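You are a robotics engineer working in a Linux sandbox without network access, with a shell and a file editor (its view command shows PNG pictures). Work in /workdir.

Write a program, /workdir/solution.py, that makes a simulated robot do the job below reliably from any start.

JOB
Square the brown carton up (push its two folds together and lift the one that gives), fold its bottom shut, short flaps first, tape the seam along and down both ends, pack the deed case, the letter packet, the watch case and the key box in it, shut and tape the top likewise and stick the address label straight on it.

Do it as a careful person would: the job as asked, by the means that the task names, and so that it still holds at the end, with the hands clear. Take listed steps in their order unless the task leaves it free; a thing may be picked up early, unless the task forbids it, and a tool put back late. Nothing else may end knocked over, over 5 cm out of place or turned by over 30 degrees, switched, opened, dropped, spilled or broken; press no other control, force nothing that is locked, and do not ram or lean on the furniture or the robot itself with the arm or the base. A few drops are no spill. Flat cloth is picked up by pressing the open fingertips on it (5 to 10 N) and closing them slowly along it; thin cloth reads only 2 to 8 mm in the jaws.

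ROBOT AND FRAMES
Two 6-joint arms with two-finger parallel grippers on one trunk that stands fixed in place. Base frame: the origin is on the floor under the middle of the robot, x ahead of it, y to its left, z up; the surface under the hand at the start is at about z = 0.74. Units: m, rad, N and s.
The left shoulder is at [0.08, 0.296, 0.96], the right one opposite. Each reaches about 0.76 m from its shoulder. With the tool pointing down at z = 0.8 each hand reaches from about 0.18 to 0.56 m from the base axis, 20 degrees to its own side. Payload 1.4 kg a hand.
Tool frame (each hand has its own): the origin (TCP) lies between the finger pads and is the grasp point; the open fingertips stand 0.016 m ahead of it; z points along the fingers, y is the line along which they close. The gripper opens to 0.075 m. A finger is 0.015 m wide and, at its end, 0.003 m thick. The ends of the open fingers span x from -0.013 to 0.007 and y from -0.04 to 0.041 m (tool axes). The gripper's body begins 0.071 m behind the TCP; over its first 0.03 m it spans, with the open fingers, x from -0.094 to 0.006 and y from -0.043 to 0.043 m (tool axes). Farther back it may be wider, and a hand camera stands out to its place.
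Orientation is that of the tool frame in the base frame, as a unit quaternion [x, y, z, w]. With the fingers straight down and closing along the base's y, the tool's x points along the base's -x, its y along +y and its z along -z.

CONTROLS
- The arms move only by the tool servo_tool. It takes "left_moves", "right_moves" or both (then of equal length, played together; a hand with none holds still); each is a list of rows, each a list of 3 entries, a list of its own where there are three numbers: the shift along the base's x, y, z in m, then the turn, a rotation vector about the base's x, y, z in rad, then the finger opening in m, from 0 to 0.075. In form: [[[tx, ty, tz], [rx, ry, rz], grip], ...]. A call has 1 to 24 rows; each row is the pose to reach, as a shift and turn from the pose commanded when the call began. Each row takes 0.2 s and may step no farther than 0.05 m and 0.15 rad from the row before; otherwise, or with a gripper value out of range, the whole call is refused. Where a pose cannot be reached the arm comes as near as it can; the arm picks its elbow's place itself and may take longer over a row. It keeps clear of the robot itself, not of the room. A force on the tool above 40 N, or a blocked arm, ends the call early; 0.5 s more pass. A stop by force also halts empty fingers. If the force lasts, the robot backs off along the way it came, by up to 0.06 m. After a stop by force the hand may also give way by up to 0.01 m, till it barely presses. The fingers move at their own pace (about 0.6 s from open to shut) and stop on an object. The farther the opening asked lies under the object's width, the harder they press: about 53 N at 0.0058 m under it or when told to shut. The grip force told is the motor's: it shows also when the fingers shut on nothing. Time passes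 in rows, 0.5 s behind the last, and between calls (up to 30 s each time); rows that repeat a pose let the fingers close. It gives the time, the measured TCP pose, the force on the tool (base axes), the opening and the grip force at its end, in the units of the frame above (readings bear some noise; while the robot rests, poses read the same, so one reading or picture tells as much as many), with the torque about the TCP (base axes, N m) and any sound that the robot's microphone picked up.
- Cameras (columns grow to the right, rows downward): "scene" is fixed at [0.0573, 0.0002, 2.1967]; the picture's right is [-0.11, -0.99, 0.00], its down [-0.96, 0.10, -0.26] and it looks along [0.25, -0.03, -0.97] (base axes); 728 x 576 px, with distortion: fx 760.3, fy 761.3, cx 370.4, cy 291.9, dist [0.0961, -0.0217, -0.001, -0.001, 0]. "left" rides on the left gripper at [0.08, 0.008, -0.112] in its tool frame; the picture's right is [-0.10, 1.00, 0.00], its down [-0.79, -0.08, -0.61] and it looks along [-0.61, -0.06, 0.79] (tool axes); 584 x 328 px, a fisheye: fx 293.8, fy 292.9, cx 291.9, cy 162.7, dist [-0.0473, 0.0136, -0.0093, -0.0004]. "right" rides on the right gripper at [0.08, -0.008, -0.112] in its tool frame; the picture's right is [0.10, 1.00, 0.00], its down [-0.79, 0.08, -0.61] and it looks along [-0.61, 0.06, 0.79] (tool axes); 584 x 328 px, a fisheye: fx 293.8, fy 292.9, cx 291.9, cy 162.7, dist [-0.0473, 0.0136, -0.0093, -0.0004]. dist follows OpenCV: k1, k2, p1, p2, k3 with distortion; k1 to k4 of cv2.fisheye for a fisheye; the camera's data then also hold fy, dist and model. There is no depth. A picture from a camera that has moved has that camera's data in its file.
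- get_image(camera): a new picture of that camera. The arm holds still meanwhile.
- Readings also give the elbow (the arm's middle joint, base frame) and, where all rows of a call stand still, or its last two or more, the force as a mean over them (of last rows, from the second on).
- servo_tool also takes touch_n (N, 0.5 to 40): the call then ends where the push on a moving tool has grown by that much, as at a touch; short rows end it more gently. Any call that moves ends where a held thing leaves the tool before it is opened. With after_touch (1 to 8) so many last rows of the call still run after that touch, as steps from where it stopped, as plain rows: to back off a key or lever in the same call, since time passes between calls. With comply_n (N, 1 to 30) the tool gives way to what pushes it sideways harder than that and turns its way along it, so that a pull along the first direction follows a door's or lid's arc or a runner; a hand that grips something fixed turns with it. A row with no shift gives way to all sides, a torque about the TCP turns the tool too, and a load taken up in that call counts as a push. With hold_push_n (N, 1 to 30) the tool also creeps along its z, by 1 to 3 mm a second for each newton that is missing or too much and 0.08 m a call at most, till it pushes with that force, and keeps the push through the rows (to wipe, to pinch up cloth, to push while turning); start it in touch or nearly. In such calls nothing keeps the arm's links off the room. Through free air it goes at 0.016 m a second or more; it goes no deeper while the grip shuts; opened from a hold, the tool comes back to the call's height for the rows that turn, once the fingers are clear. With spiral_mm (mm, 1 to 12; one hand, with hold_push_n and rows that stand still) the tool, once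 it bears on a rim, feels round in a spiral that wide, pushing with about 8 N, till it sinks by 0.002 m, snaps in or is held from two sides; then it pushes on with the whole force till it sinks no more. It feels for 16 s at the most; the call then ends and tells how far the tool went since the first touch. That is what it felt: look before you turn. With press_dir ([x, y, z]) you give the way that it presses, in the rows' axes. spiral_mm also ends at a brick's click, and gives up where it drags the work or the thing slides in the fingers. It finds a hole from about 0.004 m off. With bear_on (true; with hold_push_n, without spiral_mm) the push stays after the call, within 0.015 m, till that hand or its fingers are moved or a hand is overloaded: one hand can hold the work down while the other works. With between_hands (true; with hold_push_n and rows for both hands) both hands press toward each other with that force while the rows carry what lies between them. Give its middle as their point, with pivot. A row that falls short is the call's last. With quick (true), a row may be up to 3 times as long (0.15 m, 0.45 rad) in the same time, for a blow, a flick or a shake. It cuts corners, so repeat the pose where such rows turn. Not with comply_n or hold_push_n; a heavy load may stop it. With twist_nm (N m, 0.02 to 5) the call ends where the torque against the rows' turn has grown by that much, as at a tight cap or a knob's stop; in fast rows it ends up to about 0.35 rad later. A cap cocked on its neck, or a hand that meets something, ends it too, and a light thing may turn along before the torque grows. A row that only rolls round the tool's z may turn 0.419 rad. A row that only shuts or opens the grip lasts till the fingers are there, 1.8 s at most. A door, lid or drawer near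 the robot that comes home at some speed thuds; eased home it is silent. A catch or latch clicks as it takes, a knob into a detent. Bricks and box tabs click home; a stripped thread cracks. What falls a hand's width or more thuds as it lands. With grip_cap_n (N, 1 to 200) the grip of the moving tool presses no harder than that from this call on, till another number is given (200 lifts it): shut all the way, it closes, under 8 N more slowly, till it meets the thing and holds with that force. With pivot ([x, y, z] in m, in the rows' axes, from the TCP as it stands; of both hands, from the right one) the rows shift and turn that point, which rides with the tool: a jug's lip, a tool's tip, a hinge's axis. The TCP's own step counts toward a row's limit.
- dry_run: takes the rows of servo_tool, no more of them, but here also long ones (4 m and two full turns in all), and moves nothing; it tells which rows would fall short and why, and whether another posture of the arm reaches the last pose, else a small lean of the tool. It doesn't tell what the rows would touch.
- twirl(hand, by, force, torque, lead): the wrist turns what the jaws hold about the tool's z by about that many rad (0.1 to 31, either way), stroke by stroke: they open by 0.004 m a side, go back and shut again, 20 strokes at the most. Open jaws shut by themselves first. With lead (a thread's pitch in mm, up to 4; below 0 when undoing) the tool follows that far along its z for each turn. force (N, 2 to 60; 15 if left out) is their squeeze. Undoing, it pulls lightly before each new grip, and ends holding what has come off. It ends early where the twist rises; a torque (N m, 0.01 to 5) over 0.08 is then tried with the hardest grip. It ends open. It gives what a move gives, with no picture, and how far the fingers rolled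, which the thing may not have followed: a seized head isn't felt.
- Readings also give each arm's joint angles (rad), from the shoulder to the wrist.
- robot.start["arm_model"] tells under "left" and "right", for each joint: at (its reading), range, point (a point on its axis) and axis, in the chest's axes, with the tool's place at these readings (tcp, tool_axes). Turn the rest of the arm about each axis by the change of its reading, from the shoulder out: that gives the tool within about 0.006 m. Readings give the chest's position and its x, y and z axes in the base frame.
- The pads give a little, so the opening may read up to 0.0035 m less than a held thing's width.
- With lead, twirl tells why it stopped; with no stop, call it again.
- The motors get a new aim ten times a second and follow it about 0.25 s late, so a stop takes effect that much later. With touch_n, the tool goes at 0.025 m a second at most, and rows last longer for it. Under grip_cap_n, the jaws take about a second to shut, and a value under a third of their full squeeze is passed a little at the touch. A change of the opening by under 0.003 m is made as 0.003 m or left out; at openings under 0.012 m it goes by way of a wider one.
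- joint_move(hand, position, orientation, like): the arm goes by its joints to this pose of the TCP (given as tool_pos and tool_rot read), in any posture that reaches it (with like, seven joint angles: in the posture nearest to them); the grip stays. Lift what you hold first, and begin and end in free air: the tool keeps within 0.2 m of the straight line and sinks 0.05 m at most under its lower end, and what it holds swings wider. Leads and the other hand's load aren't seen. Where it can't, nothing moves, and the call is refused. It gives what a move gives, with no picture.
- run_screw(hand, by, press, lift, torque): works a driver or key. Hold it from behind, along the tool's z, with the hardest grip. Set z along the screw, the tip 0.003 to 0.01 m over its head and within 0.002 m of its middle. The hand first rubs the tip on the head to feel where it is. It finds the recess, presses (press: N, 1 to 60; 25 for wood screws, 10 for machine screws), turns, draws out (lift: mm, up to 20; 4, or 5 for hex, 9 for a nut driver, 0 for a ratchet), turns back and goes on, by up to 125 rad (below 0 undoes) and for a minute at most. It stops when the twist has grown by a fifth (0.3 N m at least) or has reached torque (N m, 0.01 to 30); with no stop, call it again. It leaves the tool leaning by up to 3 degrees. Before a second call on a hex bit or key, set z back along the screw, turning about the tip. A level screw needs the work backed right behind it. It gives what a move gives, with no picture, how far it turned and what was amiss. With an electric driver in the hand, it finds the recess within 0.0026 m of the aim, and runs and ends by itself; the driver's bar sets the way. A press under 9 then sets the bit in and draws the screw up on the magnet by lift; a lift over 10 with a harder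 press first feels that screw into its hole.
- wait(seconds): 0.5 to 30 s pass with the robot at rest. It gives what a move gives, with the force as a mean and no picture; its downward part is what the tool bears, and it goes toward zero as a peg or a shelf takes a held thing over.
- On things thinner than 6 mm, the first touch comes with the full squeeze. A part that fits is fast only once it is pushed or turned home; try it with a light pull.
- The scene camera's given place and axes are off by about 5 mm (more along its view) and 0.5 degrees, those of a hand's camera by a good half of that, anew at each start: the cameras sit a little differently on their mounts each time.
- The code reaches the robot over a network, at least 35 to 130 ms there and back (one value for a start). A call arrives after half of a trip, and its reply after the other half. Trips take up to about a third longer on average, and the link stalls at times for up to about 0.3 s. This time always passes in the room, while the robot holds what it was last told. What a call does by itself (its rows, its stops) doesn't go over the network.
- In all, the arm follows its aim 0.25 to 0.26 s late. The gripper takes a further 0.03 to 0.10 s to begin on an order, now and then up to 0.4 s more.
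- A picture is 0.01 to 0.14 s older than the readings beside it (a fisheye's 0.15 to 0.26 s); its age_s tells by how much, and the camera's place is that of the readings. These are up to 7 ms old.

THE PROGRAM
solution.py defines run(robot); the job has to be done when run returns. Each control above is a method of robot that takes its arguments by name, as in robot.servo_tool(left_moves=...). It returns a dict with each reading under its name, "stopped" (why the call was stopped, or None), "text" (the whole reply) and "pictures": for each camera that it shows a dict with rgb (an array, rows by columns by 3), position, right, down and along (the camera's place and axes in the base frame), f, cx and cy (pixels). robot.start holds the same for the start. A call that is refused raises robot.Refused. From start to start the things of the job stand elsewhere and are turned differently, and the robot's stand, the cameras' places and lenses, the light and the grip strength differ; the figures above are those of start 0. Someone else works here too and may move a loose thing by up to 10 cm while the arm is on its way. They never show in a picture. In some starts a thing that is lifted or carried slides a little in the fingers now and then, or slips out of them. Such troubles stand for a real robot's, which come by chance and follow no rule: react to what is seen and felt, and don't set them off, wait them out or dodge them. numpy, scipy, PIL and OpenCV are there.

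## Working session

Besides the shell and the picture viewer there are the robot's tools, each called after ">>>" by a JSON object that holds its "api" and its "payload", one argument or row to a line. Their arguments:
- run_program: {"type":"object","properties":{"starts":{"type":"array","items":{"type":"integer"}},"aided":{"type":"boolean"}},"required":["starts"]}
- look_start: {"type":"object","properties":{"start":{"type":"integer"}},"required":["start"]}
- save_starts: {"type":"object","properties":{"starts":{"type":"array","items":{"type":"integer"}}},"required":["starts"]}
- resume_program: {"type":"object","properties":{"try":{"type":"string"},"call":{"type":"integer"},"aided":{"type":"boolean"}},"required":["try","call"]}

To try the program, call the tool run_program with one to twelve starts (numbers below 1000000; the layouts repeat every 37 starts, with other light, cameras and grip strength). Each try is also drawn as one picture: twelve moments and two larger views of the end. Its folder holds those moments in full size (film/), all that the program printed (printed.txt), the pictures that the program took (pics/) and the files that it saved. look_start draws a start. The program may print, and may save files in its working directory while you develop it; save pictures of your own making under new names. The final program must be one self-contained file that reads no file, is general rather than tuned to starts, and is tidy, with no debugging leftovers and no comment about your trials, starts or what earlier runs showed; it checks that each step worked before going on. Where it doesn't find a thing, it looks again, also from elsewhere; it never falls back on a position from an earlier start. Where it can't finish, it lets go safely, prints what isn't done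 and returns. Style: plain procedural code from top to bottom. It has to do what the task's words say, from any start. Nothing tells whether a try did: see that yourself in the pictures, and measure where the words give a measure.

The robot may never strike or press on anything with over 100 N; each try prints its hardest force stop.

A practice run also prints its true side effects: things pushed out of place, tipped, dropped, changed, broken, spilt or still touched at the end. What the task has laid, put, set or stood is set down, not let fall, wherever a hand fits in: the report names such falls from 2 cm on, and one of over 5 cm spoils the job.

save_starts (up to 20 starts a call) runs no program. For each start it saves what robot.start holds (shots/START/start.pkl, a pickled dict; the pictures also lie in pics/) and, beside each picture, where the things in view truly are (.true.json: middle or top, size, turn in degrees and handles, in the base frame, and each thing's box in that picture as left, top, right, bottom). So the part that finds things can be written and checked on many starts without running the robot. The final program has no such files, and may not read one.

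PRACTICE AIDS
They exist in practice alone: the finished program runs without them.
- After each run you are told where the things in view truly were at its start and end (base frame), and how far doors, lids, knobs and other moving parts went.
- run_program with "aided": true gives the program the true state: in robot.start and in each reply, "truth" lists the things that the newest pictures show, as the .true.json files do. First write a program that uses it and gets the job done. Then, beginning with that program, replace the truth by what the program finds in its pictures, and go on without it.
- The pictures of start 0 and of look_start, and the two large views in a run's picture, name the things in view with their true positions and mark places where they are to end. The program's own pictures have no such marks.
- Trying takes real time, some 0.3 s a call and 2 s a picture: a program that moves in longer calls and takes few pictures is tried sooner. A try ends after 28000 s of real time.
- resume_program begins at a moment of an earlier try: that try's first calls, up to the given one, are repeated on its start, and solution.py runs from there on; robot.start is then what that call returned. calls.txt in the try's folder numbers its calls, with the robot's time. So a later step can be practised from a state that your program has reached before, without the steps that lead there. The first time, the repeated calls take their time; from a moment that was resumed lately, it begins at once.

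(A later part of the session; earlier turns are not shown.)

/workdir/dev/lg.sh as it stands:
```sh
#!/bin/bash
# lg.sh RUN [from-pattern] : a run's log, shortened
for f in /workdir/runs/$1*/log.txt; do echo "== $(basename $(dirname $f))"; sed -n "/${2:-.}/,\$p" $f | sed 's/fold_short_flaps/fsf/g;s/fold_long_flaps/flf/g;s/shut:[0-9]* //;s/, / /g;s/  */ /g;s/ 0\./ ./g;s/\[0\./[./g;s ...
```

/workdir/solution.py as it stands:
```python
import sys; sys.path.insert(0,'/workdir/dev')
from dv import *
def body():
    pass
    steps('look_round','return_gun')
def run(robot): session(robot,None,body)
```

>>> {"api": "run_program", "payload": {
  "starts": [118,119,120,121,122,123],
  "aided": true
}}

```text
start 118: the program ran to its end; ended at 1104 s after 627 calls; force stops 0; side effects: none; picture: runs/137_start118/film.png
truly, at the start (base frame, m): brown carton middle [0.482, 0.15, 0.742], turned -69.0 degrees; deed case middle [0.534, -0.458, 0.758], turned 14.0 degrees; brown carton inside top [0.44, 0.134, 0.823], turned -69.0 degrees; letter packet middle [0.465, 0.372, 0.752], turned 34.0 degrees; watch case middle [0.445, 0.5, 0.756], turned -46.0 degrees; key box middle [0.639, 0.29, 0.753], turned 50.0 degrees; address label middle [0.732, 0.355, 0.815], turned -85.0 degrees; brown carton front bottom flap middle [0.396, 0.118, 0.742], turned to 0.0 degrees (shut 90.0, open 0.0); brown carton back bottom flap middle [0.453, -0.032, 0.751], turned to 0.0 degrees (shut 90.0, open 0.0); brown carton left bottom flap middle [0.386, 0.157, 0.748], turned to 0.0 degrees (shut 90.0, open 0.0); brown carton back wall middle [0.538, 0.001, 0.751], turned to 178.0 degrees (shut 90.0, open 0.0); brown carton left wall middle [0.468, 0.188, 0.748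], turned to 2.0 degrees (shut 90.0, open 0.0); brown carton front top flap middle [0.567, 0.183, 0.742], turned to 0.0 degrees (shut 90.0, open 0.0); brown carton back top flap middle [0.624, 0.033, 0.751], turned to 0.0 degrees (shut 90.0, open 0.0); brown carton left top flap middle [0.549, 0.219, 0.748], turned to 0.0 degrees (shut 90.0, open 0.0); red tape gun middle [0.596, -0.216, 0.769], turned 21.0 degrees
truly, at the end (base frame, m): brown carton middle [0.504, -0.003, 0.792], turned -92.0 degrees; address label middle [0.469, -0.003, 0.845], turned -179.0 degrees
truly, parts that move: brown carton front bottom flap turns from 90 (shut) to 0 (open) degrees: 0 at the start, -0.5 to 90.3 on the way, 90.2 at the end; brown carton back bottom flap turns from 90 (shut) to 0 (open) degrees: 0 at the start, -2.9 to 90.3 on the way, 90 at the end; brown carton left bottom flap turns from 90 (shut) to 0 (open) degrees: 0 at the start, -10.7 to 100.8 on the way, 89.7 at the end; brown carton back wall turns from 90 (shut) to 0 (open) degrees: 178 at the start, 87.7 to 178 on the way, 92.2 at the end; brown carton left wall turns from 90 (shut) to 0 (open) degrees: 2 at the start, 2 to 92.3 on the way, 87.8 at the end; brown carton front top flap turns from 90 (shut) to 0 (open) degrees: 0 at the start, -7.1 to 90.3 on the way, 90.3 at the end; brown carton back top flap turns from 90 (shut) to 0 (open) degrees: 0 at the start, -0.3 to 90.3 on the way, 90.2 at the end; brown carton left top flap turns from 90 (shut) to 0 (open) degrees: 0 at the start, -1.1 to 172 on the way, 100.7 at the end
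  !! t123 <lambda> the key box is not rightly between the fingers put_aside:1868 take_good:1759
  !! t328 tape_once the gun has been moved tape_once:1658 take_gun:1440 expect:936
  !! t1006 <lambda> the feeder has been moved take_label:1962 expect:936
# END t1104

start 119: the program ran to its end; ended at 178 s after 119 calls; force stops 0; side effects: cp carton back bottom is still touched; picture: runs/137_start119/film.png
truly, at the start (base frame, m): brown carton middle [0.495, 0.199, 0.742], turned -103.0 degrees; deed case middle [0.641, -0.36, 0.758], turned -175.0 degrees; brown carton inside top [0.451, 0.209, 0.823], turned -103.0 degrees; letter packet middle [0.402, 0.409, 0.752], turned -43.0 degrees; watch case middle [0.617, 0.595, 0.756], turned -44.0 degrees; key box middle [0.425, 0.534, 0.753], turned -173.0 degrees; address label middle [0.694, 0.437, 0.815], turned -107.0 degrees; brown carton back bottom flap middle [0.37, 0.064, 0.751], turned to 0.0 degrees (shut 90.0, open 0.0); brown carton right bottom flap middle [0.364, 0.024, 0.745], turned to -0.0 degrees (shut 90.0, open 0.0); brown carton back wall middle [0.459, 0.043, 0.751], turned to 178.0 degrees (shut 90.0, open 0.0); brown carton front bottom flap middle [0.406, 0.22, 0.742], turned to 0.0 degrees (shut 90.0, open 0.0); brown carton left bottom flap middle [0.419, 0.258, 0.748], turned to 0.0 degrees (shut 90.0, open 0.0); brown carton back top flap middle [0.548, 0.023, 0.751], turned to 0.0 degrees (shut 90.0, open 0.0); brown carton left wall middle [0.504, 0.238, 0.748], turned to 2.0 degrees (shut 90.0, open 0.0); brown carton front top flap middle [0.584, 0.178, 0.742], turned to 0.0 degrees (shut 90.0, open 0.0); brown carton left top flap middle [0.589, 0.218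, 0.748], turned to 0.0 degrees (shut 90.0, open 0.0)
truly, at the end (base frame, m): brown carton middle [0.463, 0.14, 0.807], turned -90.0 degrees; deed case middle [0.559, -0.43, 0.758], turned -130.0 degrees; brown carton inside top [0.468, 0.14, 0.9], turned -90.0 degrees; letter packet middle [0.402, 0.409, 0.752], turned -43.0 degrees; watch case middle [0.617, 0.595, 0.756], turned -44.0 degrees; key box middle [0.425, 0.534, 0.753], turned -173.0 degrees; address label middle [0.694, 0.437, 0.815], turned -107.0 degrees; brown carton back bottom flap middle [0.434, 0.006, 0.935], turned to -3.1 degrees (shut 90.0, open 0.0); brown carton right bottom flap middle [0.411, -0.048, 0.89], turned to -0.0 degrees (shut 90.0, open 0.0); brown carton back wall middle [0.511, 0.006, 0.885], turned to 146.6 degrees (shut 90.0, open 0.0); brown carton right wall middle [0.486, -0.048, 0.845], turned to 33.4 degrees (shut 90.0, open 0.0); brown carton right top flap middle [0.56, -0.048, 0.799], turned to 0.1 degrees (shut 90.0, open 0.0); brown carton back top flap middle [0.589, 0.006, 0.837], turned to 0.0 degrees (shut 90.0, open 0.0); brown carton front bottom flap middle [0.385, 0.14, 0.855], turned to 0.2 degrees (shut 90.0, open 0.0); brown carton left bottom flap middle [0.414, 0.194, 0.893], turned to 0.2 degrees (shut 90.0, open 0.0); brown carton left wall middle [0.488, 0.194, 0.847], turned to 33.4 degrees (shut 90.0, open 0.0)
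truly, parts that move: brown carton back bottom flap turns from 90 (shut) to 0 (open) degrees: 0 at the start, -3.1 to 2.3 on the way, -3.1 at the end; brown carton right bottom flap turns from 90 (shut) to 0 (open) degrees: -0 at the start, -0 to -0 on the way, -0 at the end; brown carton back wall turns from 90 (shut) to 0 (open) degrees: 178 at the start, 88.1 to 178 on the way, 146.6 at the end; brown carton front bottom flap turns from 90 (shut) to 0 (open) degrees: 0 at the start, 0 to 0.2 on the way, 0.2 at the end; brown carton left bottom flap turns from 90 (shut) to 0 (open) degrees: 0 at the start, 0 to 0.2 on the way, 0.2 at the end; brown carton back top flap turns from 90 (shut) to 0 (open) degrees: 0 at the start, 0 to 0 on the way, 0 at the end; brown carton left wall turns from 90 (shut) to 0 (open) degrees: 2 at the start, 2 to 91.9 on the way, 33.4 at the end; brown carton front top flap turns from 90 (shut) to 0 (open) degrees: 0 at the start, 0 to 0 on the way, 0 at the end
FAILED t178 RuntimeError('plate or ik') body:5 steps:242 square_up:1376 stand_up:1094 move:283 play:36

start 120: the program ran to its end; ended at 1081 s after 597 calls; force stops 0; side effects: none; picture: runs/137_start120/film.png
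truly, at the start (base frame, m): brown carton middle [0.448, 0.008, 0.742], turned -64.0 degrees; deed case middle [0.487, -0.527, 0.758], turned -163.0 degrees; brown carton inside top [0.408, -0.011, 0.823], turned -64.0 degrees; letter packet middle [0.438, 0.268, 0.752], turned -125.0 degrees; watch case middle [0.45, 0.386, 0.756], turned 7.0 degrees; key box middle [0.678, -0.003, 0.753], turned 156.0 degrees; address label middle [0.582, 0.276, 0.815], turned -90.0 degrees; brown carton front bottom flap middle [0.366, -0.031, 0.742], turned to 0.0 degrees (shut 90.0, open 0.0); brown carton back bottom flap middle [0.435, -0.175, 0.751], turned to 0.0 degrees (shut 90.0, open 0.0); brown carton left bottom flap middle [0.352, 0.007, 0.748], turned to 0.0 degrees (shut 90.0, open 0.0); brown carton back wall middle [0.517, -0.136, 0.751], turned to 178.0 degrees (shut 90.0, open 0.0); brown carton left wall middle [0.431, 0.045, 0.748], turned to 2.0 degrees (shut 90.0, open 0.0); red tape gun middle [0.471, -0.347, 0.769], turned 1.0 degrees; brown carton front top flap middle [0.53, 0.048, 0.742], turned to 0.0 degrees (shut 90.0, open 0.0); brown carton left top flap middle [0.509, 0.083, 0.748], turned to 0.0 degrees (shut 90.0, open 0.0); brown carton back top flap middle [0.6, -0.096, 0.751], turned to 0.0 degrees (shut 90.0, open 0.0)
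truly, at the end (base frame, m): brown carton middle [0.487, -0.001, 0.792], turned -92.0 degrees; address label middle [0.445, -0.006, 0.845], turned 179.0 degrees
truly, parts that move: brown carton front bottom flap turns from 90 (shut) to 0 (open) degrees: 0 at the start, -0.8 to 90.3 on the way, 90 at the end; brown carton back bottom flap turns from 90 (shut) to 0 (open) degrees: 0 at the start, -2.7 to 90.3 on the way, 90 at the end; brown carton left bottom flap turns from 90 (shut) to 0 (open) degrees: 0 at the start, -10.2 to 97 on the way, 89.7 at the end; brown carton back wall turns from 90 (shut) to 0 (open) degrees: 178 at the start, 87.5 to 178 on the way, 92.4 at the end; brown carton left wall turns from 90 (shut) to 0 (open) degrees: 2 at the start, 2 to 92.5 on the way, 87.6 at the end; brown carton front top flap turns from 90 (shut) to 0 (open) degrees: 0 at the start, -3.1 to 90.3 on the way, 90.3 at the end; brown carton left top flap turns from 90 (shut) to 0 (open) degrees: 0 at the start, -0.8 to 172 on the way, 99.8 at the end; brown carton back top flap turns from 90 (shut) to 0 (open) degrees: 0 at the start, -1.1 to 90.3 on the way, 90.2 at the end
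# END t1081

start 121: the program ran to its end; ended at 1043 s after 611 calls; force stops 0; side effects: none; picture: runs/137_start121/film.png
truly, at the start (base frame, m): brown carton middle [0.339, 0.169, 0.742], turned -86.0 degrees; deed case middle [0.324, -0.368, 0.758], turned 10.0 degrees; brown carton inside top [0.295, 0.165, 0.823], turned -86.0 degrees; letter packet middle [0.312, 0.374, 0.752], turned 112.0 degrees; watch case middle [0.355, 0.524, 0.756], turned 170.0 degrees; key box middle [0.556, 0.214, 0.753], turned -72.0 degrees; address label middle [0.456, 0.473, 0.815], turned -91.0 degrees; brown carton back bottom flap middle [0.26, 0.003, 0.751], turned to 0.0 degrees (shut 90.0, open 0.0); brown carton back wall middle [0.351, 0.009, 0.751], turned to 178.0 degrees (shut 90.0, open 0.0); label feeder middle [0.482, 0.472, 0.777], turned -91.0 degrees; brown carton front bottom flap middle [0.248, 0.162, 0.742], turned to 0.0 degrees (shut 90.0, open 0.0); brown carton left wall middle [0.336, 0.209, 0.748], turned to 2.0 degrees (shut 90.0, open 0.0); brown carton back top flap middle [0.442, 0.016, 0.751], turned to 0.0 degrees (shut 90.0, open 0.0); brown carton left top flap middle [0.424, 0.215, 0.748], turned to 0.0 degrees (shut 90.0, open 0.0); brown carton left bottom flap middle [0.249, 0.202, 0.748], turned to 0.0 degrees (shut 90.0, open 0.0); brown carton front top flap middle [0.43, 0.175, 0.742], turned to 0.0 degrees (shut 90.0, open 0.0)
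truly, at the end (base frame, m): brown carton middle [0.436, 0.071, 0.792], turned -90.0 degrees; address label middle [0.389, 0.068, 0.845], turned -179.0 degrees; label feeder middle [0.482, 0.472, 0.777], turned -91.0 degrees
truly, parts that move: brown carton back bottom flap turns from 90 (shut) to 0 (open) degrees: 0 at the start, -2.8 to 90.3 on the way, 90 at the end; brown carton back wall turns from 90 (shut) to 0 (open) degrees: 178 at the start, 87.6 to 178 on the way, 92.4 at the end; brown carton front bottom flap turns from 90 (shut) to 0 (open) degrees: 0 at the start, -0.5 to 90.3 on the way, 90 at the end; brown carton left wall turns from 90 (shut) to 0 (open) degrees: 2 at the start, 2 to 92.4 on the way, 87.6 at the end; brown carton back top flap turns from 90 (shut) to 0 (open) degrees: 0 at the start, -0.5 to 90.3 on the way, 90.3 at the end; brown carton left top flap turns from 90 (shut) to 0 (open) degrees: 0 at the start, -1.1 to 172 on the way, 100.4 at the end; brown carton left bottom flap turns from 90 (shut) to 0 (open) degrees: 0 at the start, -11.4 to 101.8 on the way, 89.7 at the end; brown carton front top flap turns from 90 (shut) to 0 (open) degrees: 0 at the start, -1.8 to 90.3 on the way, 90.3 at the end
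# END t1043

start 122: the program did not end by itself; ended at 1034 s after 576 calls; force stops 0; side effects: none; picture: runs/137_start122/film.png
truly, at the start (base frame, m): brown carton middle [0.374, 0.173, 0.742], turned -84.0 degrees; deed case middle [0.646, -0.389, 0.758], turned 168.0 degrees; brown carton inside top [0.33, 0.168, 0.823], turned -84.0 degrees; letter packet middle [0.379, 0.392, 0.752], turned 106.0 degrees; watch case middle [0.39, 0.554, 0.756], turned -64.0 degrees; key box middle [0.496, 0.358, 0.753], turned -74.0 degrees; address label middle [0.597, 0.359, 0.815], turned -109.0 degrees; brown carton back bottom flap middle [0.3, 0.004, 0.751], turned to 0.0 degrees (shut 90.0, open 0.0); brown carton back wall middle [0.391, 0.014, 0.751], turned to 178.0 degrees (shut 90.0, open 0.0); brown carton front bottom flap middle [0.284, 0.163, 0.742], turned to 0.0 degrees (shut 90.0, open 0.0); brown carton left bottom flap middle [0.283, 0.204, 0.748], turned to 0.0 degrees (shut 90.0, open 0.0); brown carton left wall middle [0.37, 0.213, 0.748], turned to 2.0 degrees (shut 90.0, open 0.0); brown carton back top flap middle [0.482, 0.023, 0.751], turned to 0.0 degrees (shut 90.0, open 0.0); brown carton left top flap middle [0.457, 0.222, 0.748], turned to 0.0 degrees (shut 90.0, open 0.0); brown carton front top flap middle [0.465, 0.182, 0.742], turned to 0.0 degrees (shut 90.0, open 0.0); label feeder middle [0.622, 0.35, 0.777], turned -109.0 degrees
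truly, at the end (base frame, m): brown carton middle [0.49, -0.004, 0.792], turned -92.0 degrees; address label middle [0.44, -0.004, 0.845], turned 178.0 degrees; red tape gun middle [0.396, -0.429, 0.769], turned 74.0 degrees
truly, parts that move: brown carton back bottom flap turns from 90 (shut) to 0 (open) degrees: 0 at the start, -2.6 to 90.3 on the way, 90 at the end; brown carton back wall turns from 90 (shut) to 0 (open) degrees: 178 at the start, 87.7 to 178 on the way, 91.5 at the end; brown carton front bottom flap turns from 90 (shut) to 0 (open) degrees: 0 at the start, -0.6 to 90.3 on the way, 90 at the end; brown carton left bottom flap turns from 90 (shut) to 0 (open) degrees: 0 at the start, -10.8 to 103.8 on the way, 89.7 at the end; brown carton left wall turns from 90 (shut) to 0 (open) degrees: 2 at the start, 2 to 92.3 on the way, 88.5 at the end; brown carton back top flap turns from 90 (shut) to 0 (open) degrees: 0 at the start, 0 to 90.3 on the way, 90.3 at the end; brown carton left top flap turns from 90 (shut) to 0 (open) degrees: 0 at the start, -0.9 to 172 on the way, 100.5 at the end; brown carton front top flap turns from 90 (shut) to 0 (open) degrees: 0 at the start, -1.3 to 90.3 on the way, 90.3 at the end

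start 123: the program ran to its end; ended at 1115 s after 618 calls; force stops 0; side effects: none; picture: runs/137_start123/film.png
truly, at the start (base frame, m): brown carton middle [0.425, -0.01, 0.742], turned -90.0 degrees; deed case middle [0.502, -0.57, 0.758], turned -42.0 degrees; brown carton inside top [0.38, -0.01, 0.823], turned -90.0 degrees; letter packet middle [0.397, 0.23, 0.752], turned 8.0 degrees; watch case middle [0.303, 0.349, 0.756], turned 110.0 degrees; key box middle [0.492, 0.371, 0.753], turned 4.0 degrees; address label middle [0.54, 0.23, 0.815], turned -90.0 degrees; brown carton front bottom flap middle [0.334, -0.01, 0.742], turned to 0.0 degrees (shut 90.0, open 0.0); brown carton left bottom flap middle [0.338, 0.03, 0.748], turned to 0.0 degrees (shut 90.0, open 0.0); brown carton back bottom flap middle [0.334, -0.17, 0.751], turned to 0.0 degrees (shut 90.0, open 0.0); brown carton left wall middle [0.425, 0.03, 0.748], turned to 2.0 degrees (shut 90.0, open 0.0); brown carton back wall middle [0.425, -0.17, 0.751], turned to 178.0 degrees (shut 90.0, open 0.0); brown carton front top flap middle [0.516, -0.01, 0.742], turned to 0.0 degrees (shut 90.0, open 0.0); brown carton left top flap middle [0.512, 0.03, 0.748], turned to 0.0 degrees (shut 90.0, open 0.0); brown carton back top flap middle [0.516, -0.17, 0.751], turned to 0.0 degrees (shut 90.0, open 0.0); red tape gun middle [0.454, -0.398, 0.769], turned 5.0 degrees
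truly, at the end (base frame, m): brown carton middle [0.481, -0.049, 0.792], turned -91.0 degrees; address label middle [0.434, -0.051, 0.845], turned 179.0 degrees; red tape gun middle [0.454, -0.403, 0.769], turned 5.0 degrees
truly, parts that move: brown carton front bottom flap turns from 90 (shut) to 0 (open) degrees: 0 at the start, 0 to 90.3 on the way, 90.2 at the end; brown carton left bottom flap turns from 90 (shut) to 0 (open) degrees: 0 at the start, -11.1 to 99.7 on the way, 89.7 at the end; brown carton back bottom flap turns from 90 (shut) to 0 (open) degrees: 0 at the start, -3 to 90.3 on the way, 90 at the end; brown carton left wall turns from 90 (shut) to 0 (open) degrees: 2 at the start, 2 to 92.3 on the way, 89 at the end; brown carton back wall turns from 90 (shut) to 0 (open) degrees: 178 at the start, 87.7 to 178 on the way, 91 at the end; brown carton front top flap turns from 90 (shut) to 0 (open) degrees: 0 at the start, -5.9 to 90.3 on the way, 90.3 at the end; brown carton left top flap turns from 90 (shut) to 0 (open) degrees: 0 at the start, -0.7 to 172 on the way, 100.5 at the end; brown carton back top flap turns from 90 (shut) to 0 (open) degrees: 0 at the start, -0.9 to 90.3 on the way, 90.3 at the end
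# END t1115
```

```bash
cd /workdir; dev/lg.sh 137_start122 '# return_gun' 200; tail -n 5 runs/137_start122/printed.txt | cut -c1-300; tail -n 3 runs/137_start122/calls.txt; ls -la --time-style=full-iso runs/137_start122 | cut -c30-; dev/lg.sh 137_start119 '# square' 200; dev/lg.sh 137_start118 . 200 | grep -B3 -A3 '!!' | grep -v "key box\|carton t"
```

```text
== 137_start122
574 1032.8 s get_image
575 1033.7 s servo_tool
576 1033.8 s get_image

 4096 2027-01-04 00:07:35.292001744 +0000 .
 4096 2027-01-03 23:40:41.487942760 +0000 ..
12632 1970-01-01 00:00:00.000000000 +0000 calls.txt
 4096 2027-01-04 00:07:35.244001742 +0000 film
69625 1970-01-01 00:00:00.000000000 +0000 film.png
 8207 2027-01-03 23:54:14.035972458 +0000 log.txt
12288 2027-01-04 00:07:07.125333116 +0000 pics
    0 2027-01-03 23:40:13.447663379 +0000 printed.txt
  162 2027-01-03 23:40:13.181099564 +0000 solution.py
== 137_start119
# square_up t120
 lying t125 .035 [ .488 .205 -.216] true ([.495 .199 .742] -103.0)
 lying t142 .035 [.45 .112 .016] true ([.454 .106 .742] -90.0)
 carton t147 90 [.45 .111 .02 ] 1.00 [ .848 .879 5.571 200. ] true ([.41 .106 .823] -90.0)
 carton t147 2 [.45 .112 .02 ] .98 [.838 .881 4.924 4.89 ] true ([.41 .106 .823] -90.0)
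 felt l -1.0 r -2.7
 carton t164 90 [ .454 .118 -.007] .99 [ .785 .674 7.5 200. ] true ([.411 .109 .823] -90.0)
 STOP t174 row 1 (left hand): the held thing left the tool and_up:1089 set_opening:302 send:229 l* [ 7. -4. 17.] F[.9 .4 -.3]<-[-.9 .5 2.2] r [ 1. 8. 14.] F[-.3 .5 .1]<-[-1.3 -.4 7.9]
 WARN {('l' 'ik'): (-1.0 16 21)} run:6 body:5 square_up:1376 stand_up:1094
FAILED t178 RuntimeError('plate or ik') body:5 steps:242 square_up:1376 stand_up:1094 move:283 play:36
end C [.463 .14 .807] yaw -90.0 tilt 32 | I [.468 .14 .9] | babo -3 | lewa 33 | riwa 33
--
 find gun scene [ .46 -.401 .781] .52 err None
 find gun right [ .436 -.4 1.285] .53 err (array([-41. 15.]) 17)
 !! t328 tape_once the gun has been moved tape_once:1658 take_gun:1440 expect:936
 find gun scene [ .47 -.404 1.005] .74 err (array([-7. 11.]) 1)
 find gun right [ .474 -.407 1.043] .69 err (array([-3. 8.]) 3)
--
 find feeder scene [.722 .36 .088] 1.00 err (array([-10. 5.]) 0)
 find feeder left [.745 .372 .094] .65 err (array([13. 17.]) 0)
 !! t1006 <lambda> the feeder has been moved take_label:1962 expect:936
 find feeder scene [.722 .36 .087] 1.00 err (array([-10. 5.]) 0)
 find feeder left None err False
 find feeder scene [.722 .36 .084] 1.00 err (array([-10. 5.]) 0)
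```

```bash
cd /workdir && cat dev/src/e_carton.py
```

```text
# ---------------------------------------------------------------- squaring and turning the carton

HALF = np.array([0.051, 0.123, 0.083])
SLACK = 0.75
ONE_END_SHUT, BOTH_ENDS_SHUT = 0.1836, 0.1052


def folds_held(spot, force, angle=0.035, lean=0.7, gap=0.0, above=0.0):
    """Both hands' shut fingers in the folds, when the end walls have risen by an angle."""
    axes, wall = yawed(spot[2]), np.array([0, -np.cos(angle), np.sin(angle)])
    points = {"left": (0.12 + gap) * Y, "right": 0.161 * wall - (0.118 + gap) * Y}
    pushes = {"left": -(force * np.cos(angle) + np.sin(angle)) * Y, "right": -force * wall + np.sin(angle) * Y}
    leans = {"left": -np.interp(angle, [0.9, 1.5], [0.25, 0.6]), "right": lean}
    return {hand: tip_pose(placed(points[hand] + (0.0025 + above + ARM[hand]["felt"]) * Z, spot),
                           axes @ rot(leans[hand] * X) @ DOWN, axes @ pushes[hand]) for hand in HANDS}


def raise_walls():
    """Pushes the lying carton's folds together and lifts the right one till the end walls stand upright."""
    spot = spot_of("carton")
    set_opening(HANDS, 0)
    travel(folds_held(spot, 0, gap=0.016, above=0.05))
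    expect_carton()
    risen = find_carton(lying, ("scene", "right"), angles=(0.035, 0.3, 0.6))
    risen, spot = risen if risen and risen > 0.08 else 0.035, spot_of("carton")
    feel_table(folds_held(spot, 0, 0, gap=0.016, above=-0.0015))
    move(together([folds_held(spot, 0, risen, gap=0.016, above=0.005), folds_held(spot, 0, risen, gap=0.005)]), 0.006)
    angles = np.r_[[risen] * 6, np.linspace(risen, risen + 0.165, 5)[1:], np.linspace(risen + 0.165, np.pi / 2, 16)[1:]]
    forces = np.interp(angles + 2 * risen, [0.27, 0.36, 0.67], [16, 12, 6]) * np.minimum(1, np.arange(1, 26) / 6)
    play(together([folds_held(spot, force, angle) for force, angle in zip(forces, angles)]))
    move({"left": [folds_held(spot, 0, np.pi / 2, gap=gap, above=above)["left"][:2]
                   for gap, above in ((0.013, 0.006), (0.025, 0.06), (0.07, 0.14))]}, 0.02)
    if not find_carton(lying(np.pi / 2)) or apart(spot_of("carton"), spot) > 0.025:
        raise Trouble("the carton's walls have not risen")


def rearing(start, end, up, depth=0.035):
    """The left jaws on the back wall's bottom flap, while the carton sags and rears up on its far end from spot to spot."""
    share = np.interp(up, [0.5, np.pi / 2], [0, 1])
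    wall = yawed(np.interp(up, [0, 0.5], [0, SLACK - np.pi / 2])) @ X
    foot = (1 - share) * placed(0.131 * X, start) + share * placed(-0.083 * wall, end) + 0.02 * np.sin(np.pi * share ** 2) * Z
    carton, flap = (yawed(start[2] + share * (end[2] - start[2])) @ rot([0, a - np.pi / 2, 0]) for a in (up, max(up, 0.6)))
    edge = foot + carton @ (0.16 * wall + [0.003, 0, 0.262])
    return on_flap("left", (edge - flap @ [0.08, 0, 0.08], flap), X, tilt=0.7, reach=0.08 - depth, aside=0.015 - 0.6 * start[1])


def stand_up():
    """Takes the carton by a flap, while the right hand still holds its walls up, and stands it bottom up."""
    start, end = spot_of("carton"), np.array([0.4, -0.03, 0.6])
    set_opening(["left"], 0.06)
    travel({"left": rearing(start, end, 0, -0.025)})
    move({"left": [rearing(start, end, 0)]}, 0.015)
    set_opening(["left"], 0.03)
    leaving = [folds_held(start, 0, 1.5 - 4 * gap, 0.7 - 2 * gap, gap, 0.6 * gap)["right"] for gap in (0.005, 0.05)]
    move({"right": leaving + [tip_pose(placed(np.array([0, -0.3, 0.2]), start), rot(-0.4 * Y) @ rot(0.5 * X) @ DOWN)],
          "left": [rearing(start, end, up) for up in (0.03, 0.2, 0.45)]}, 0.02, jaws={"left": 0})
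    pinch(["left"])
    move({"left": [rearing(start, end, up) for up in np.linspace(0.6, np.pi / 2, 10)]}, 0.015, 0.08)
    note("carton", end, open_tube(SLACK))
    set_opening(["left"], 0.05)
    move({"left": [shifted(rearing(start, end, np.pi / 2, -0.03), 0.05 * Y - 0.03 * X)]})


def open_tube(angle):
    return tube(0.262, angle)


def dragging(hand, start, end, point, tilt, roll=0.0):
    """Poses in which the fingertips press on a point of a thing and draw it from one spot to another."""
    middle, way = placed(point, (start + end) / 2), placed(point, end) - placed(point, start)
    heading = heading_of(hand, middle) - (start[2] + end[2]) / 2

    def at(spot, above, push=(0, 0, 0)):
        tip = placed(point + (above + 0.007 * np.sin(tilt)) * Z, spot)
        return tip_pose(tip, yawed(spot[2] + heading) @ rot([0, -tilt, 0]) @ DOWN @ yawed(roll), push)

    pull = 2 * way / (np.linalg.norm(way) + 0.01) - 6 * Z
    return ([at(start, 0.05), at(start, 0.004), at(start, 0, -6 * Z)] + [at(spot, 0, pull) for spot in np.linspace(start, end, 4)]
            + [at(end, 0, -6 * Z), at(end, 0.004), at(end, 0.05)])


def drag(ways, opening=0.03):
    set_opening(ways, opening)
    travel({hand: way[0] for hand, way in ways.items()})
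    move(ways, 0.012, 0.08)


def slide_flat(goal):
    """Draws the lying carton to a spot."""
    points = {"left": np.array([0, 0.06, 0.007]), "right": np.array([0, -0.17, 0.01])}
    for _ in range(4):
        park()
        risen, start = find_lying_carton(look("scene")), spot_of("carton")
        if apart(start, goal) < (0.017 if risen < 0.3 else 0.04):
            return
        drag({hand: max((dragging(hand, start, goal, points[hand] + x * X, tilt) for tilt in (0, 0.3, 0.55) for x in (-0.04, 0.04)),
                        key=lambda way: min(0.02, room(hand, way, 0.03))) for hand in HANDS})
    raise Trouble("the flat carton did not slide")


def fingertip_way(hand, frames, half, force, stance):
    """A hand's poses as it comes to a wall, bears on it through some frames (middle, axes) and leaves it."""
    s, (lean, tilt) = SIDE[hand], stance
    tool = rot([0, -tilt, 0]) @ rot([-s * lean, 0, 0]) @ DOWN @ yawed(-s * 0.1)

    def at(frame, push, gap=0.0, above=0.0):
        out = s * frame[1][:, 1]
        return tip_pose(frame[0] + out * (half + 0.003 + gap) + above * Z, frame[1] @ tool, -push * out)

    first, last = frames[0], frames[-1]
    return ([at(first, 0, 0.03, 0.04), at(first, 0, 0.015), at(first, 0), at(first, 3)] + [at(frame, force) for frame in frames]
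            + [at(last, 0), at(last, 0, 0.015), at(last, 0, 0.03, 0.04)])


def carry_carton(ways, end, body):
    """Takes the carton between both hands' shut fingers, by the roomiest of each hand's ways, to a spot."""
    ways = {hand: max(some, key=lambda way: min(0.015, room(hand, way[::2] + way[-1:], 0))) for hand, some in ways.items()}
    set_opening(HANDS, 0)
    travel({hand: ways[hand][0] for hand in HANDS})
    expect_carton()
    move(ways, 0.01, 0.07)
    note("carton", end, body)
    locate_carton(body)


def tipping(start, end, heights, toward):
    """Ways for a quarter turn of the carton away from the robot. Its middle has these heights before and after,
    and it is held so far toward the robot that its own weight turns it too."""
    def at(share, above=0.0):
        spot, angle = start + (end - start) * share, share * np.pi / 2
        up = heights[0] * np.cos(angle) + (heights[1] + toward) * np.sin(angle) + above
        return placed(np.array([-toward * np.cos(angle), 0, up]), spot), yawed(spot[2]) @ rot(0.5 * share * Y)

    frames = [at(0)] + [at(share, 0.025) for share in np.linspace(0, 1, 7)] + [at(1)]
    return {hand: [fingertip_way(hand, frames, HALF[1], 5.5, (0.5, 0.45))] for hand in HANDS}


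def turning(start, end, height):
    """Ways for sliding the upright carton from one spot to another."""
    quarters = round((start[2] + end[2]) / np.pi)
    frames = [(placed(height * Z, spot), yawed(spot[2] - quarters * np.pi / 2)) for spot in np.linspace(start, end, 7)]
    stances = list(itertools.product((0.55, 0.3), (0.85, 1.05, 0.5, 1.2, 0.1)))
    return {hand: [fingertip_way(hand, frames, HALF[1 + quarters % 2], 8, stance) for stance in stances] for hand in HANDS}


def turn_to(goal, height):
    """Slides and turns the shut carton to a spot, stroke by stroke."""
    locate_carton(tube(height))
    for _ in range(7):
        start = spot_of("carton")
        rest = goal[2] - start[2]
        if abs(rest) < 0.1 and np.linalg.norm(goal[:2] - start[:2]) < 0.02:
            return
        stroke = 1.05 - wrap(np.sign(rest) * start[2] + 0.25, np.pi / 2)
        end = goal if abs(rest) < stroke else np.array([STATE["turning x"], goal[1], start[2] + np.sign(rest) * stroke])
        carry_carton(turning(start, end, height - 0.025), end, tube(height))
    raise Trouble("the carton did not turn")


def tape_on_end(x, z):
    """Whether the right hand's camera sees tape at this place of the end wall on its side."""
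    middle, axes = top_of(z)
    target = middle + axes @ [x, -HALF[1], 0]
    view = look_from("right", [target + [back, -0.16, up] for up in (0.13, 0.18, 0.23) for back in (0, -0.05, -0.1)], target)
    return bool(view) and share_of(view, "tape", target, axes @ rot([np.pi / 2, 0, 0]), 0.012) > 0.5


def tip_once(before, after, end, heights, toward, tape):
    """Gives the carton a quarter turn, from one body to another, after which its tape has to show at a place."""
    locate_carton(before)
    start = spot_of("carton")
    start[2] = wrap(start[2], np.pi)
    carry_carton(tipping(start, end, heights, toward), end, after)
    if not tape_on_end(*tape):
        raise Trouble("the carton did not tip over")


def turn_over():
    upright, on_its_side = tube(ONE_END_SHUT), standing([ONE_END_SHUT, 0.246, 0.166]) - 0.0392 * X
    work = STATE["work spot"]
    roomy = work + max(0, 0.405 - work[0]) * (X - 1.5 * Y)
    persist(turn_to, roomy + round(spot_of("carton")[2] / np.pi) * np.pi * Z, ONE_END_SHUT)
    persist(tip_once, upright, on_its_side, roomy, (0.131, 0.083), 0.05, (0.03, 0.083))
    persist(tip_once, on_its_side, upright, work, (0.083, 0.0526), 0.033, (0, 0.023))
```

```bash
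cd /workdir && cat dev/src/g_tape.py; tail -n 4 runs/137_start122/log.txt | cut -c1-200
```

```text
# ---------------------------------------------------------------- the tape gun
# Its axes as it lies on the table: x from the handle to the nose, z up; the origin is under its middle.

ROLLER = np.array([0.142, -0.049, 0.027])
RING = np.array([(0.033 + 0.034 * np.cos(a), 0.009 + 0.034 * np.sin(a), 0.057) for a in np.arange(36) * np.pi / 18])
GUN_BALLS = np.array([(x, -0.017, 0.029, 0.019) for x in (-0.14, -0.11, -0.08)]
                     + [(0.033 + 0.03 * np.cos(a), 0.007 + 0.03 * np.sin(a), 0.031, 0.03) for a in np.arange(6) * 1.047]
                     + [(0.095, -0.03, 0.031, 0.028), (0.128, -0.036, 0.031, 0.028)])


def gun_grip(flipped, slant, along):
    """The tool's pose on the handle, in the gun's axes."""
    return np.array([along, -0.017, 0.029]), rot([0, -slant, 0]) @ yawed(np.pi * flipped) @ DOWN


TAPING_GRIP = (1, 0.2, -0.038)
CARRYING_GRIPS = [gun_grip(flipped, slant, 0.035 * slant - 0.065)
                  for flipped, slant in ((0, 0.4), (0, 0.2), (0, 0), (0, 0.6), (1, 0.2), (1, -0.1), (1, -0.4))]


def on_gun(place, axes, grip, push=(0, 0, 0)):
    return place + axes @ grip[0], axes @ grip[1], np.asarray(push, float)


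def at_gun(spot, grip, above=0.0):
    return on_gun(placed(above * Z, spot), yawed(spot[2]), grip)


def carry_gun(grip):
    """Tells the right arm what it holds."""
    def seen(points):
        return (as_it_lies(points) - grip[0]) @ grip[1]

    STATE["gun's grip"] = grip
    ARM["right"].update({"weight": [(seen(np.array([0.022, 0.004, 0.032])), -4.5 * Z)], "point": seen(ROLLER),
                         "held balls": np.column_stack([seen(GUN_BALLS[:, :3]), GUN_BALLS[:, 3]])})


def gun_poses(spot, grip):
    """From where the hand's camera sees the lying gun, down to the grip."""
    pose = at_gun(spot, grip)
    return [shifted(pose, 0.12 * Z + 0.035 * (pose[1] + yawed(spot[2])) @ X), shifted(pose, 0.07 * Z), pose]


def take_gun(grip):
    """Picks the gun up."""
    set_opening(["right"], 0.06)
    travel({"right": gun_poses(spot_of("gun"), grip)[0]})
    expect("right", "gun")
    poses = gun_poses(spot_of("gun"), grip)
    move({"right": poses[1:]}, 0.02)
    set_opening(["right"], 0)
    if abs(opening_of("right") - 0.021) > 0.005:
        raise Trouble("the gun's handle is not between the fingers")
    STATE["gun's last spot"] = THINGS.pop("gun")["spot"]
    STATE.setdefault("gun's home", STATE["gun's last spot"])
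    carry_gun(grip)
    move({"right": [shifted(poses[2], 0.1 * Z)]}, 0.02)


def put_gun(spot):
    grip = STATE["gun's grip"]
    travel({"right": at_gun(spot, grip, 0.1)}, 0.8)
    move({"right": [at_gun(spot, grip, 0.012)]}, 0.02)
    move({"right": [at_gun(spot, grip)]}, 0.004)
    carry_nothing("right")
    play({"right": [at_gun(spot, grip)]})
    set_opening(["right"], 0.06)
    move({"right": [at_gun(spot, grip, 0.1)]})
    note_gun(spot)


def grip_as_seen():
    """How the gun truly lies in the grip for taping, by the dark ring on its roll."""
    pause()
    _, slant, along = TAPING_GRIP
    view, tool = look("right"), true_pose("right")

    def model(numbers):
        place, axes = gun_grip(1, *numbers[:2])
        return [(camera_pose(view), tool[0] + (RING - place - [0, *numbers[2:]]) @ axes @ tool[1].T)]

    red, _, light = cv2.split(view["colour"])
    ring = (cv2.morphologyEx(light, cv2.MORPH_BLACKHAT, np.ones((7, 7))) > 0.45) & (cv2.blur(red, (9, 9)) > 0.4)
    rays = view["rays"][ring & near(view, view["rays"], model([slant, along, 0, 0])[0][1].mean(0), 0.055)]
    if len(rays) < 200:
        raise Trouble("the gun's roll does not show in the hand")
    numbers, misses, _ = fit_outlines([(view, rays)], model, [slant, along, 0, 0], [0.04, 0.02, 0.005, 0.005], (30, 16, 8, 4, 2))
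    STATE["fit"] = numbers, (abs(misses[0]) < 2.5).mean(), len(rays)
    if (abs(misses[0]) < 2.5).mean() < 0.5 or abs(numbers[0] - slant) > 0.15 or abs(numbers[3]) > 0.012:
        raise Trouble("the gun lies askew in the hand")
    place, axes = gun_grip(1, *numbers[:2])
    return place + numbers[3] * Z, axes


def rolling(rim, grip, along, above, lean, push):
    """The tool pose that has the roller's middle at a place over the seam, the handle leaning to the left."""
    axes = rim[1] @ rot([-lean, 0, 0]) @ np.column_stack([-Z, -Y, -X])
    return on_gun(rim[0] + rim[1] @ [0, along, above] - axes @ ROLLER, axes, grip, rim[1] @ push)


def roll(top, places, sideways=False):
    """Takes the roller through places (along, above, lean, push). Returns the top's frame, shifted to make up for
    what the roller ends off its aim: across the seam, or else along its push."""
    poses = [rolling(top, STATE["gun's grip"], *place) for place in places]
    move({"right": poses}, 0.006)
    way = top[1] @ X if sideways else unit(poses[-1][2])
    if abs(lag_of("right", way)) > 0.022:
        raise Trouble("the roller does not run as it should")
    return top[0] + lag_of("right", way) * way * (1 if sideways else -1), top[1]


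def start_strip(top):
    """Rolls up the right end wall. The tape takes only near the wall's middle, and is heard when it does."""
    for across in (0, -0.016, 0.016):
        STATE["tape heard"] = False
        seam = top[0] + across * top[1] @ X, top[1]
        wall = roll(seam, [(-0.16, -0.03, 0, 0 * Y), (-0.16, -0.052, 0, 0 * Y), (-0.148, -0.052, 0, 0 * Y)], sideways=True)
        wall = roll(wall, [(-0.135, -0.052, 0, force * Y) for force in (0, 3, 7)])
        wall = roll(wall, [(-0.135, -0.052, 0, 7 * Y), (-0.135, -0.014, 0, 7 * Y)])
        if np.linalg.norm(grip_as_seen()[0] - STATE["gun's grip"][0]) > 0.008:
            raise Trouble("the gun has slid in the fingers")
        if STATE["tape heard"]:
            return seam[0] + top[1] @ ((wall[0] - seam[0]) @ top[1] * Y), top[1]
    raise Trouble("the tape does not take on the end wall")


def lay_strip(top):
    """Lays a strip up the right end wall and along the seam, the left hand holding the flaps down till the tape does."""
    move({"left": [astride_seam(top, -22 * Z)]})
    over_edge = [(-0.135, -0.008, 0, 4 * Y), (-0.137, 0.004, 0, 0 * Y), (-0.135, 0.026, 0.1, 0 * Z), (-0.103, 0.026, 0.1, 0 * Z)]
    try:
        seam = roll(start_strip(top), over_edge + [(-0.103, 0.012, 0.1, push) for push in (-2 * Z, Y - 9 * Z)])
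        STATE["tape heard"] = False
        seam = roll(seam, [(-0.012, 0.012, 0.1, Y - 9 * Z)])
        if not STATE["tape heard"]:
            raise Trouble("the tape does not run along the seam")
        move({"left": [astride_seam(top, 0 * Z, 0.015), astride_seam(top, 0 * Z, 0.04, 0.1)]}, 0.015)
        STATE["seam held"] = False
        park(["left"])
        roll(seam, [(0.105, 0.012, 0.1, Y - 9 * Z)])
    finally:
        pose = ARM["right"]["aim"]
        move({"right": [shifted(pose, 0.02 * Z - 0.003 * Y), shifted(pose, 0.05 * Z - 0.115 * Y)]}, 0.015)


def gun_room(spot, grip, ignore=("gun",)):
    return room("right", gun_poses(spot, grip), 0.06, ignore)


def lay_gun_down():
    """Puts the gun back where it was taken from, if it is in the hand."""
    if ARM["right"]["weight"]:
        put_gun(STATE["gun's last spot"])


def carrying_choice(*spots):
    """The room that the best grip for carrying the gun leaves at some spots, and that grip."""
    return max(((min(0.02, *(gun_room(spot, grip) for spot in spots)), grip) for grip in CARRYING_GRIPS), key=lambda choice: choice[0])


def swing_gun():
    """Pushes the gun's handle round toward the arm, where it can be gripped."""
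    start = spot_of("gun")
    off = wrap(start[2] - heading_of("right", start))

    def at(turn, gap, above):
        point = placed(0.045 * X + yawed(turn) @ [-lever, np.sign(by) * gap - 0.017, above], start)
        return tip_pose(point, yawed(heading_of("right", point)) @ rot(-tilt * Y) @ DOWN)

    for by, lever, tilt in itertools.product(np.sign(off) * np.array([-0.9, -0.5, 0.5]), (0.16, 0.125), (0.2, 0.5, 0.8)):
        way = [at(0, 0.05, 0.08), at(0, 0.05, 0.022)] + [at(turn, 0.02, 0.022) for turn in np.linspace(0, by, 5)] + [at(by, 0.035, 0.08)]
        if min(room("right", way[:2], 0, ()), room("right", way, 0, ["gun"])) > 0:
            return drag({"right": way}, 0)
    raise Trouble("the gun lies out of reach")


def righting(spot, flipped, slant):
    """Poses in which the upturned gun stands on its nose and then swivels in the fingers down to a spot."""
    return [(placed(rot(up * Y) @ [-0.274, 0, 0.029] + [0.154, -0.017, 0], spot),
             yawed(spot[2]) @ gun_grip(1 - flipped, np.interp(up, [0, 1.35], [0.6, 1.8 - slant]), 0)[1])
            for up in np.linspace(1.35, 0, 7)]


def right_gun():
    """Takes the upturned gun by the end of its handle and turns it over its nose. Tells whether there was a way."""
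    grips = [grip for grip in ((1, 0.4), (0, 0.7), (0, 0.4), (1, 0), (0, 0), (1, -0.4))
             if gun_room(spot_of("gun"), gun_grip(*grip, -0.12)) > 0.005]
    spots = np.array(list(itertools.product((0.45, 0.5, 0.55, 0.4), (-0.4, -0.35, -0.45, -0.3, -0.5), np.arange(-1.6, 1.3, 0.4))))
    for grip, end in itertools.product(grips, spots):
        poses = righting(end, *grip)
        if (within_table(placed(ROLL, end)).min() > 0.03 and clearance("gun", end, boxes_but("gun")) > 0.025
                and room("right", poses, 0.06, ["gun"]) > 0.01 and carrying_choice(end)[0] > 0.015):
            take_gun(gun_grip(*grip, -0.12))
            travel({"right": shifted(poses[0], 0.03 * Z)}, 0.7)
            move({"right": poses[:1]}, 0.01)
            carry_nothing("right")
            move({"right": poses[1:]}, 0.012, grip_cap_n=15)
            set_opening(["right"], 0.06, grip_cap_n=200)
            move({"right": [shifted(poses[-1], 0.1 * Z)]})
            STATE["gun upturned"] = False
            note_gun(end)
            return True
    return False


def gun_off(spot):
    off = spot_of("gun") - spot
    return apart(np.r_[off[:2], wrap(off[2])], 0)


def move_gun(end, free=HANDS):
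    """Brings the gun to a spot, by as many moves as it takes from the way that it lies."""
    for _ in range(7):
        lay_gun_down()
        locate("gun", free)
        if STATE.get("gun upturned"):
            if not right_gun():
                swing_gun()
            continue
        if gun_off(end) < 0.025:
            return
        for goal in (end, STATE["gun's stand"]):
            freedom, grip = carrying_choice(spot_of("gun"), goal)
            if freedom > -0.003:
                take_gun(grip)
                put_gun(goal)
                break
        else:
            swing_gun()
    raise Trouble("the gun does not lie where it was put")


def hold_seam(height):
    locate_carton(tube(height))
    top = top_of(height)
    set_opening(["left"], 0.05)
    travel({"left": astride_seam(top, 0 * Z, 0.04, 0.1)})
    expect_carton()
    move({"left": [astride_seam(top, 0 * Z, 0.01), astride_seam(top, -10 * Z)]}, 0.01)
    STATE["seam held"] = True


def strip_lies(height):
    """Whether tape shows along the seam and on the right end wall."""
    park(["left"])
    locate_carton(tube(height))
    return tape_on_end(0, height - 0.025) and share_of(look("scene"), "tape", *top_of(height), (0.008, 0.09)) > 0.6


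def tape_once(height):
    """Lays one strip, unless it is seen to lie already, and puts the gun down."""
    if STATE["seam held"]:
        play({"left": [astride_seam(top_of(height), STATE["holding push"])]})
    lay_gun_down()
    if "gun" not in THINGS or gun_off(STATE["gun's stand"]) > 0.07:
        move_gun(STATE["gun's stand"], ["right"])
    if not STATE["seam held"]:
        if STATE["strip begun"] and strip_lies(height):
            return
        hold_seam(height)
    locate_carton(partial(tube, height), [np.pi / 2], ["right"])
    top, grip = top_of(height), gun_grip(*TAPING_GRIP)
    locate("gun", ["right"])
    if STATE.get("gun upturned") or gun_room(spot_of("gun"), grip) < 0.005:
        move_gun(STATE["gun's stand"], ["right"])
    take_gun(grip)
    travel({"right": rolling(top, grip, -0.185, -0.025, 0, 0 * Y)}, 0.8)
    carry_gun(grip_as_seen())
    STATE["strip begun"] = True
    lay_strip(top)
    lay_gun_down()
    if not strip_lies(height):
        raise Trouble("the tape does not lie as it should")


def tape_seam(height):
    """A strip begins low on one end wall and runs along the seam; the carton is turned about for a second one."""
    STATE.update({"seam held": True, "strip begun": False})
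    persist(tape_once, height, free=["right"], tries=7)
    persist(turn_to, STATE["work spot"] + np.pi * Z, height)
    STATE["strip begun"] = False
    persist(tape_once, height, free=["right"], tries=7)
  find letter packet scene [ 0.37   0.396 -1.291] 0.90 err (array([-9.,  4.]), 0)
  carton t556 90 [ 0.393  0.002 -0.053] 0.93 [  0.555   0.897   7.742 200.   ] true ([0.399, -0.007, 0.748], 87.0) rb 92 fb 90
  take letter packet l [ 0.37   0.396 -1.291] [3.142 0.2   0.016 0.    0.   ] room 0.019 
  find letter packet left [0.369 0.4   1.858] 0.86 err (array([-10.,   8.]), 0)
```

```bash
cd /workdir && free -m; cat /sys/fs/cgroup/memory.max /sys/fs/cgroup/memory.events 2>/dev/null; ls dev/ck | grep 137_122 | grep pkl | tr '\n' ' '; cat dev/ck/137_122_label.txt; echo; tail -n 12 runs/137_start122/calls.txt | tr '\n' ';'; grep -n "def session" -A22 dev/dv.py | cut -c1-200
```

```text
               total        used        free      shared  buff/cache   available
Mem:            3984         320        3707          13         161        3664
Swap:              0           0           0
137_122_bottom.pkl 137_122_label.pkl 137_122_look_round.pkl 137_122_make_room.pkl 137_122_pack.pkl 137_122_square_up.pkl 137_122_tape1.pkl 137_122_tape2.pkl 137_122_top.pkl 137_122_turn_over.pkl /workdir/runs/137_start122 1032.7
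565 1011.8 s servo_tool;566 1016.3 s servo_tool;567 1020.7 s servo_tool;568 1024.9 s servo_tool;569 1026.4 s servo_tool;570 1031.2 s servo_tool;571 1031.3 s get_image;572 1031.5 s get_image;573 1032.7 s wait;574 1032.8 s get_image;575 1033.7 s servo_tool;576 1033.8 s get_image;229:def session(robot,ck,body):
230-    """runs body with the log in a file; prints the troubles only"""
231-    import contextlib,io,traceback
232-    start(robot,ck); tag=os.path.basename(os.getcwd()).replace('start',''); J.STATE['tag']=tag; buf=open('log.txt','w') if not fake() else sys.stdout
233-    with contextlib.redirect_stdout(buf):
234-        try: body(); print('# END',now())
235-        except Exception as e: print('FAILED',now(),repr(e)[:200],' '.join('%s:%d'%(f.name,f.lineno) for f in traceback.extract_tb(e.__traceback__)[1:] if f.name not in('_','loud','persist','<lamb
236-        finally: finish()
237-    if fake(): return
238-    buf.close(); print(''.join([l[:160].rstrip()+'\n' for l in open('log.txt') if l.startswith(('  !!','FAILED','# END'))][-6:]))
239-def steps(first,last):
240-    names=[n for n,_ in STEPS]
241-    for name,step in STEPS[names.index(first):names.index(last)+1]:
242-        print('#',name,now()); step(); mark('%s_%s'%(J.STATE['tag'],name))
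243-@wrapper('feel_table')
244-def _(old,poses):
245-    if fake(): return
246-    QUIET.add('table'); t=TRACE[:]; TRACE.clear(); old(poses); TRACE.extend(t); QUIET.discard('table'); print('  felt',*['%s %.1f'%(h[0],J.ARM[h]['felt']*1000) for h in poses])
247-@wrapper('mount_by_fingers')
248-def _(old,v):
249-    r=old(v); print('  mount',(r*1000).round(1)); return r
250-@wrapper('push_flap')
251-def _(old,h,*a):
```

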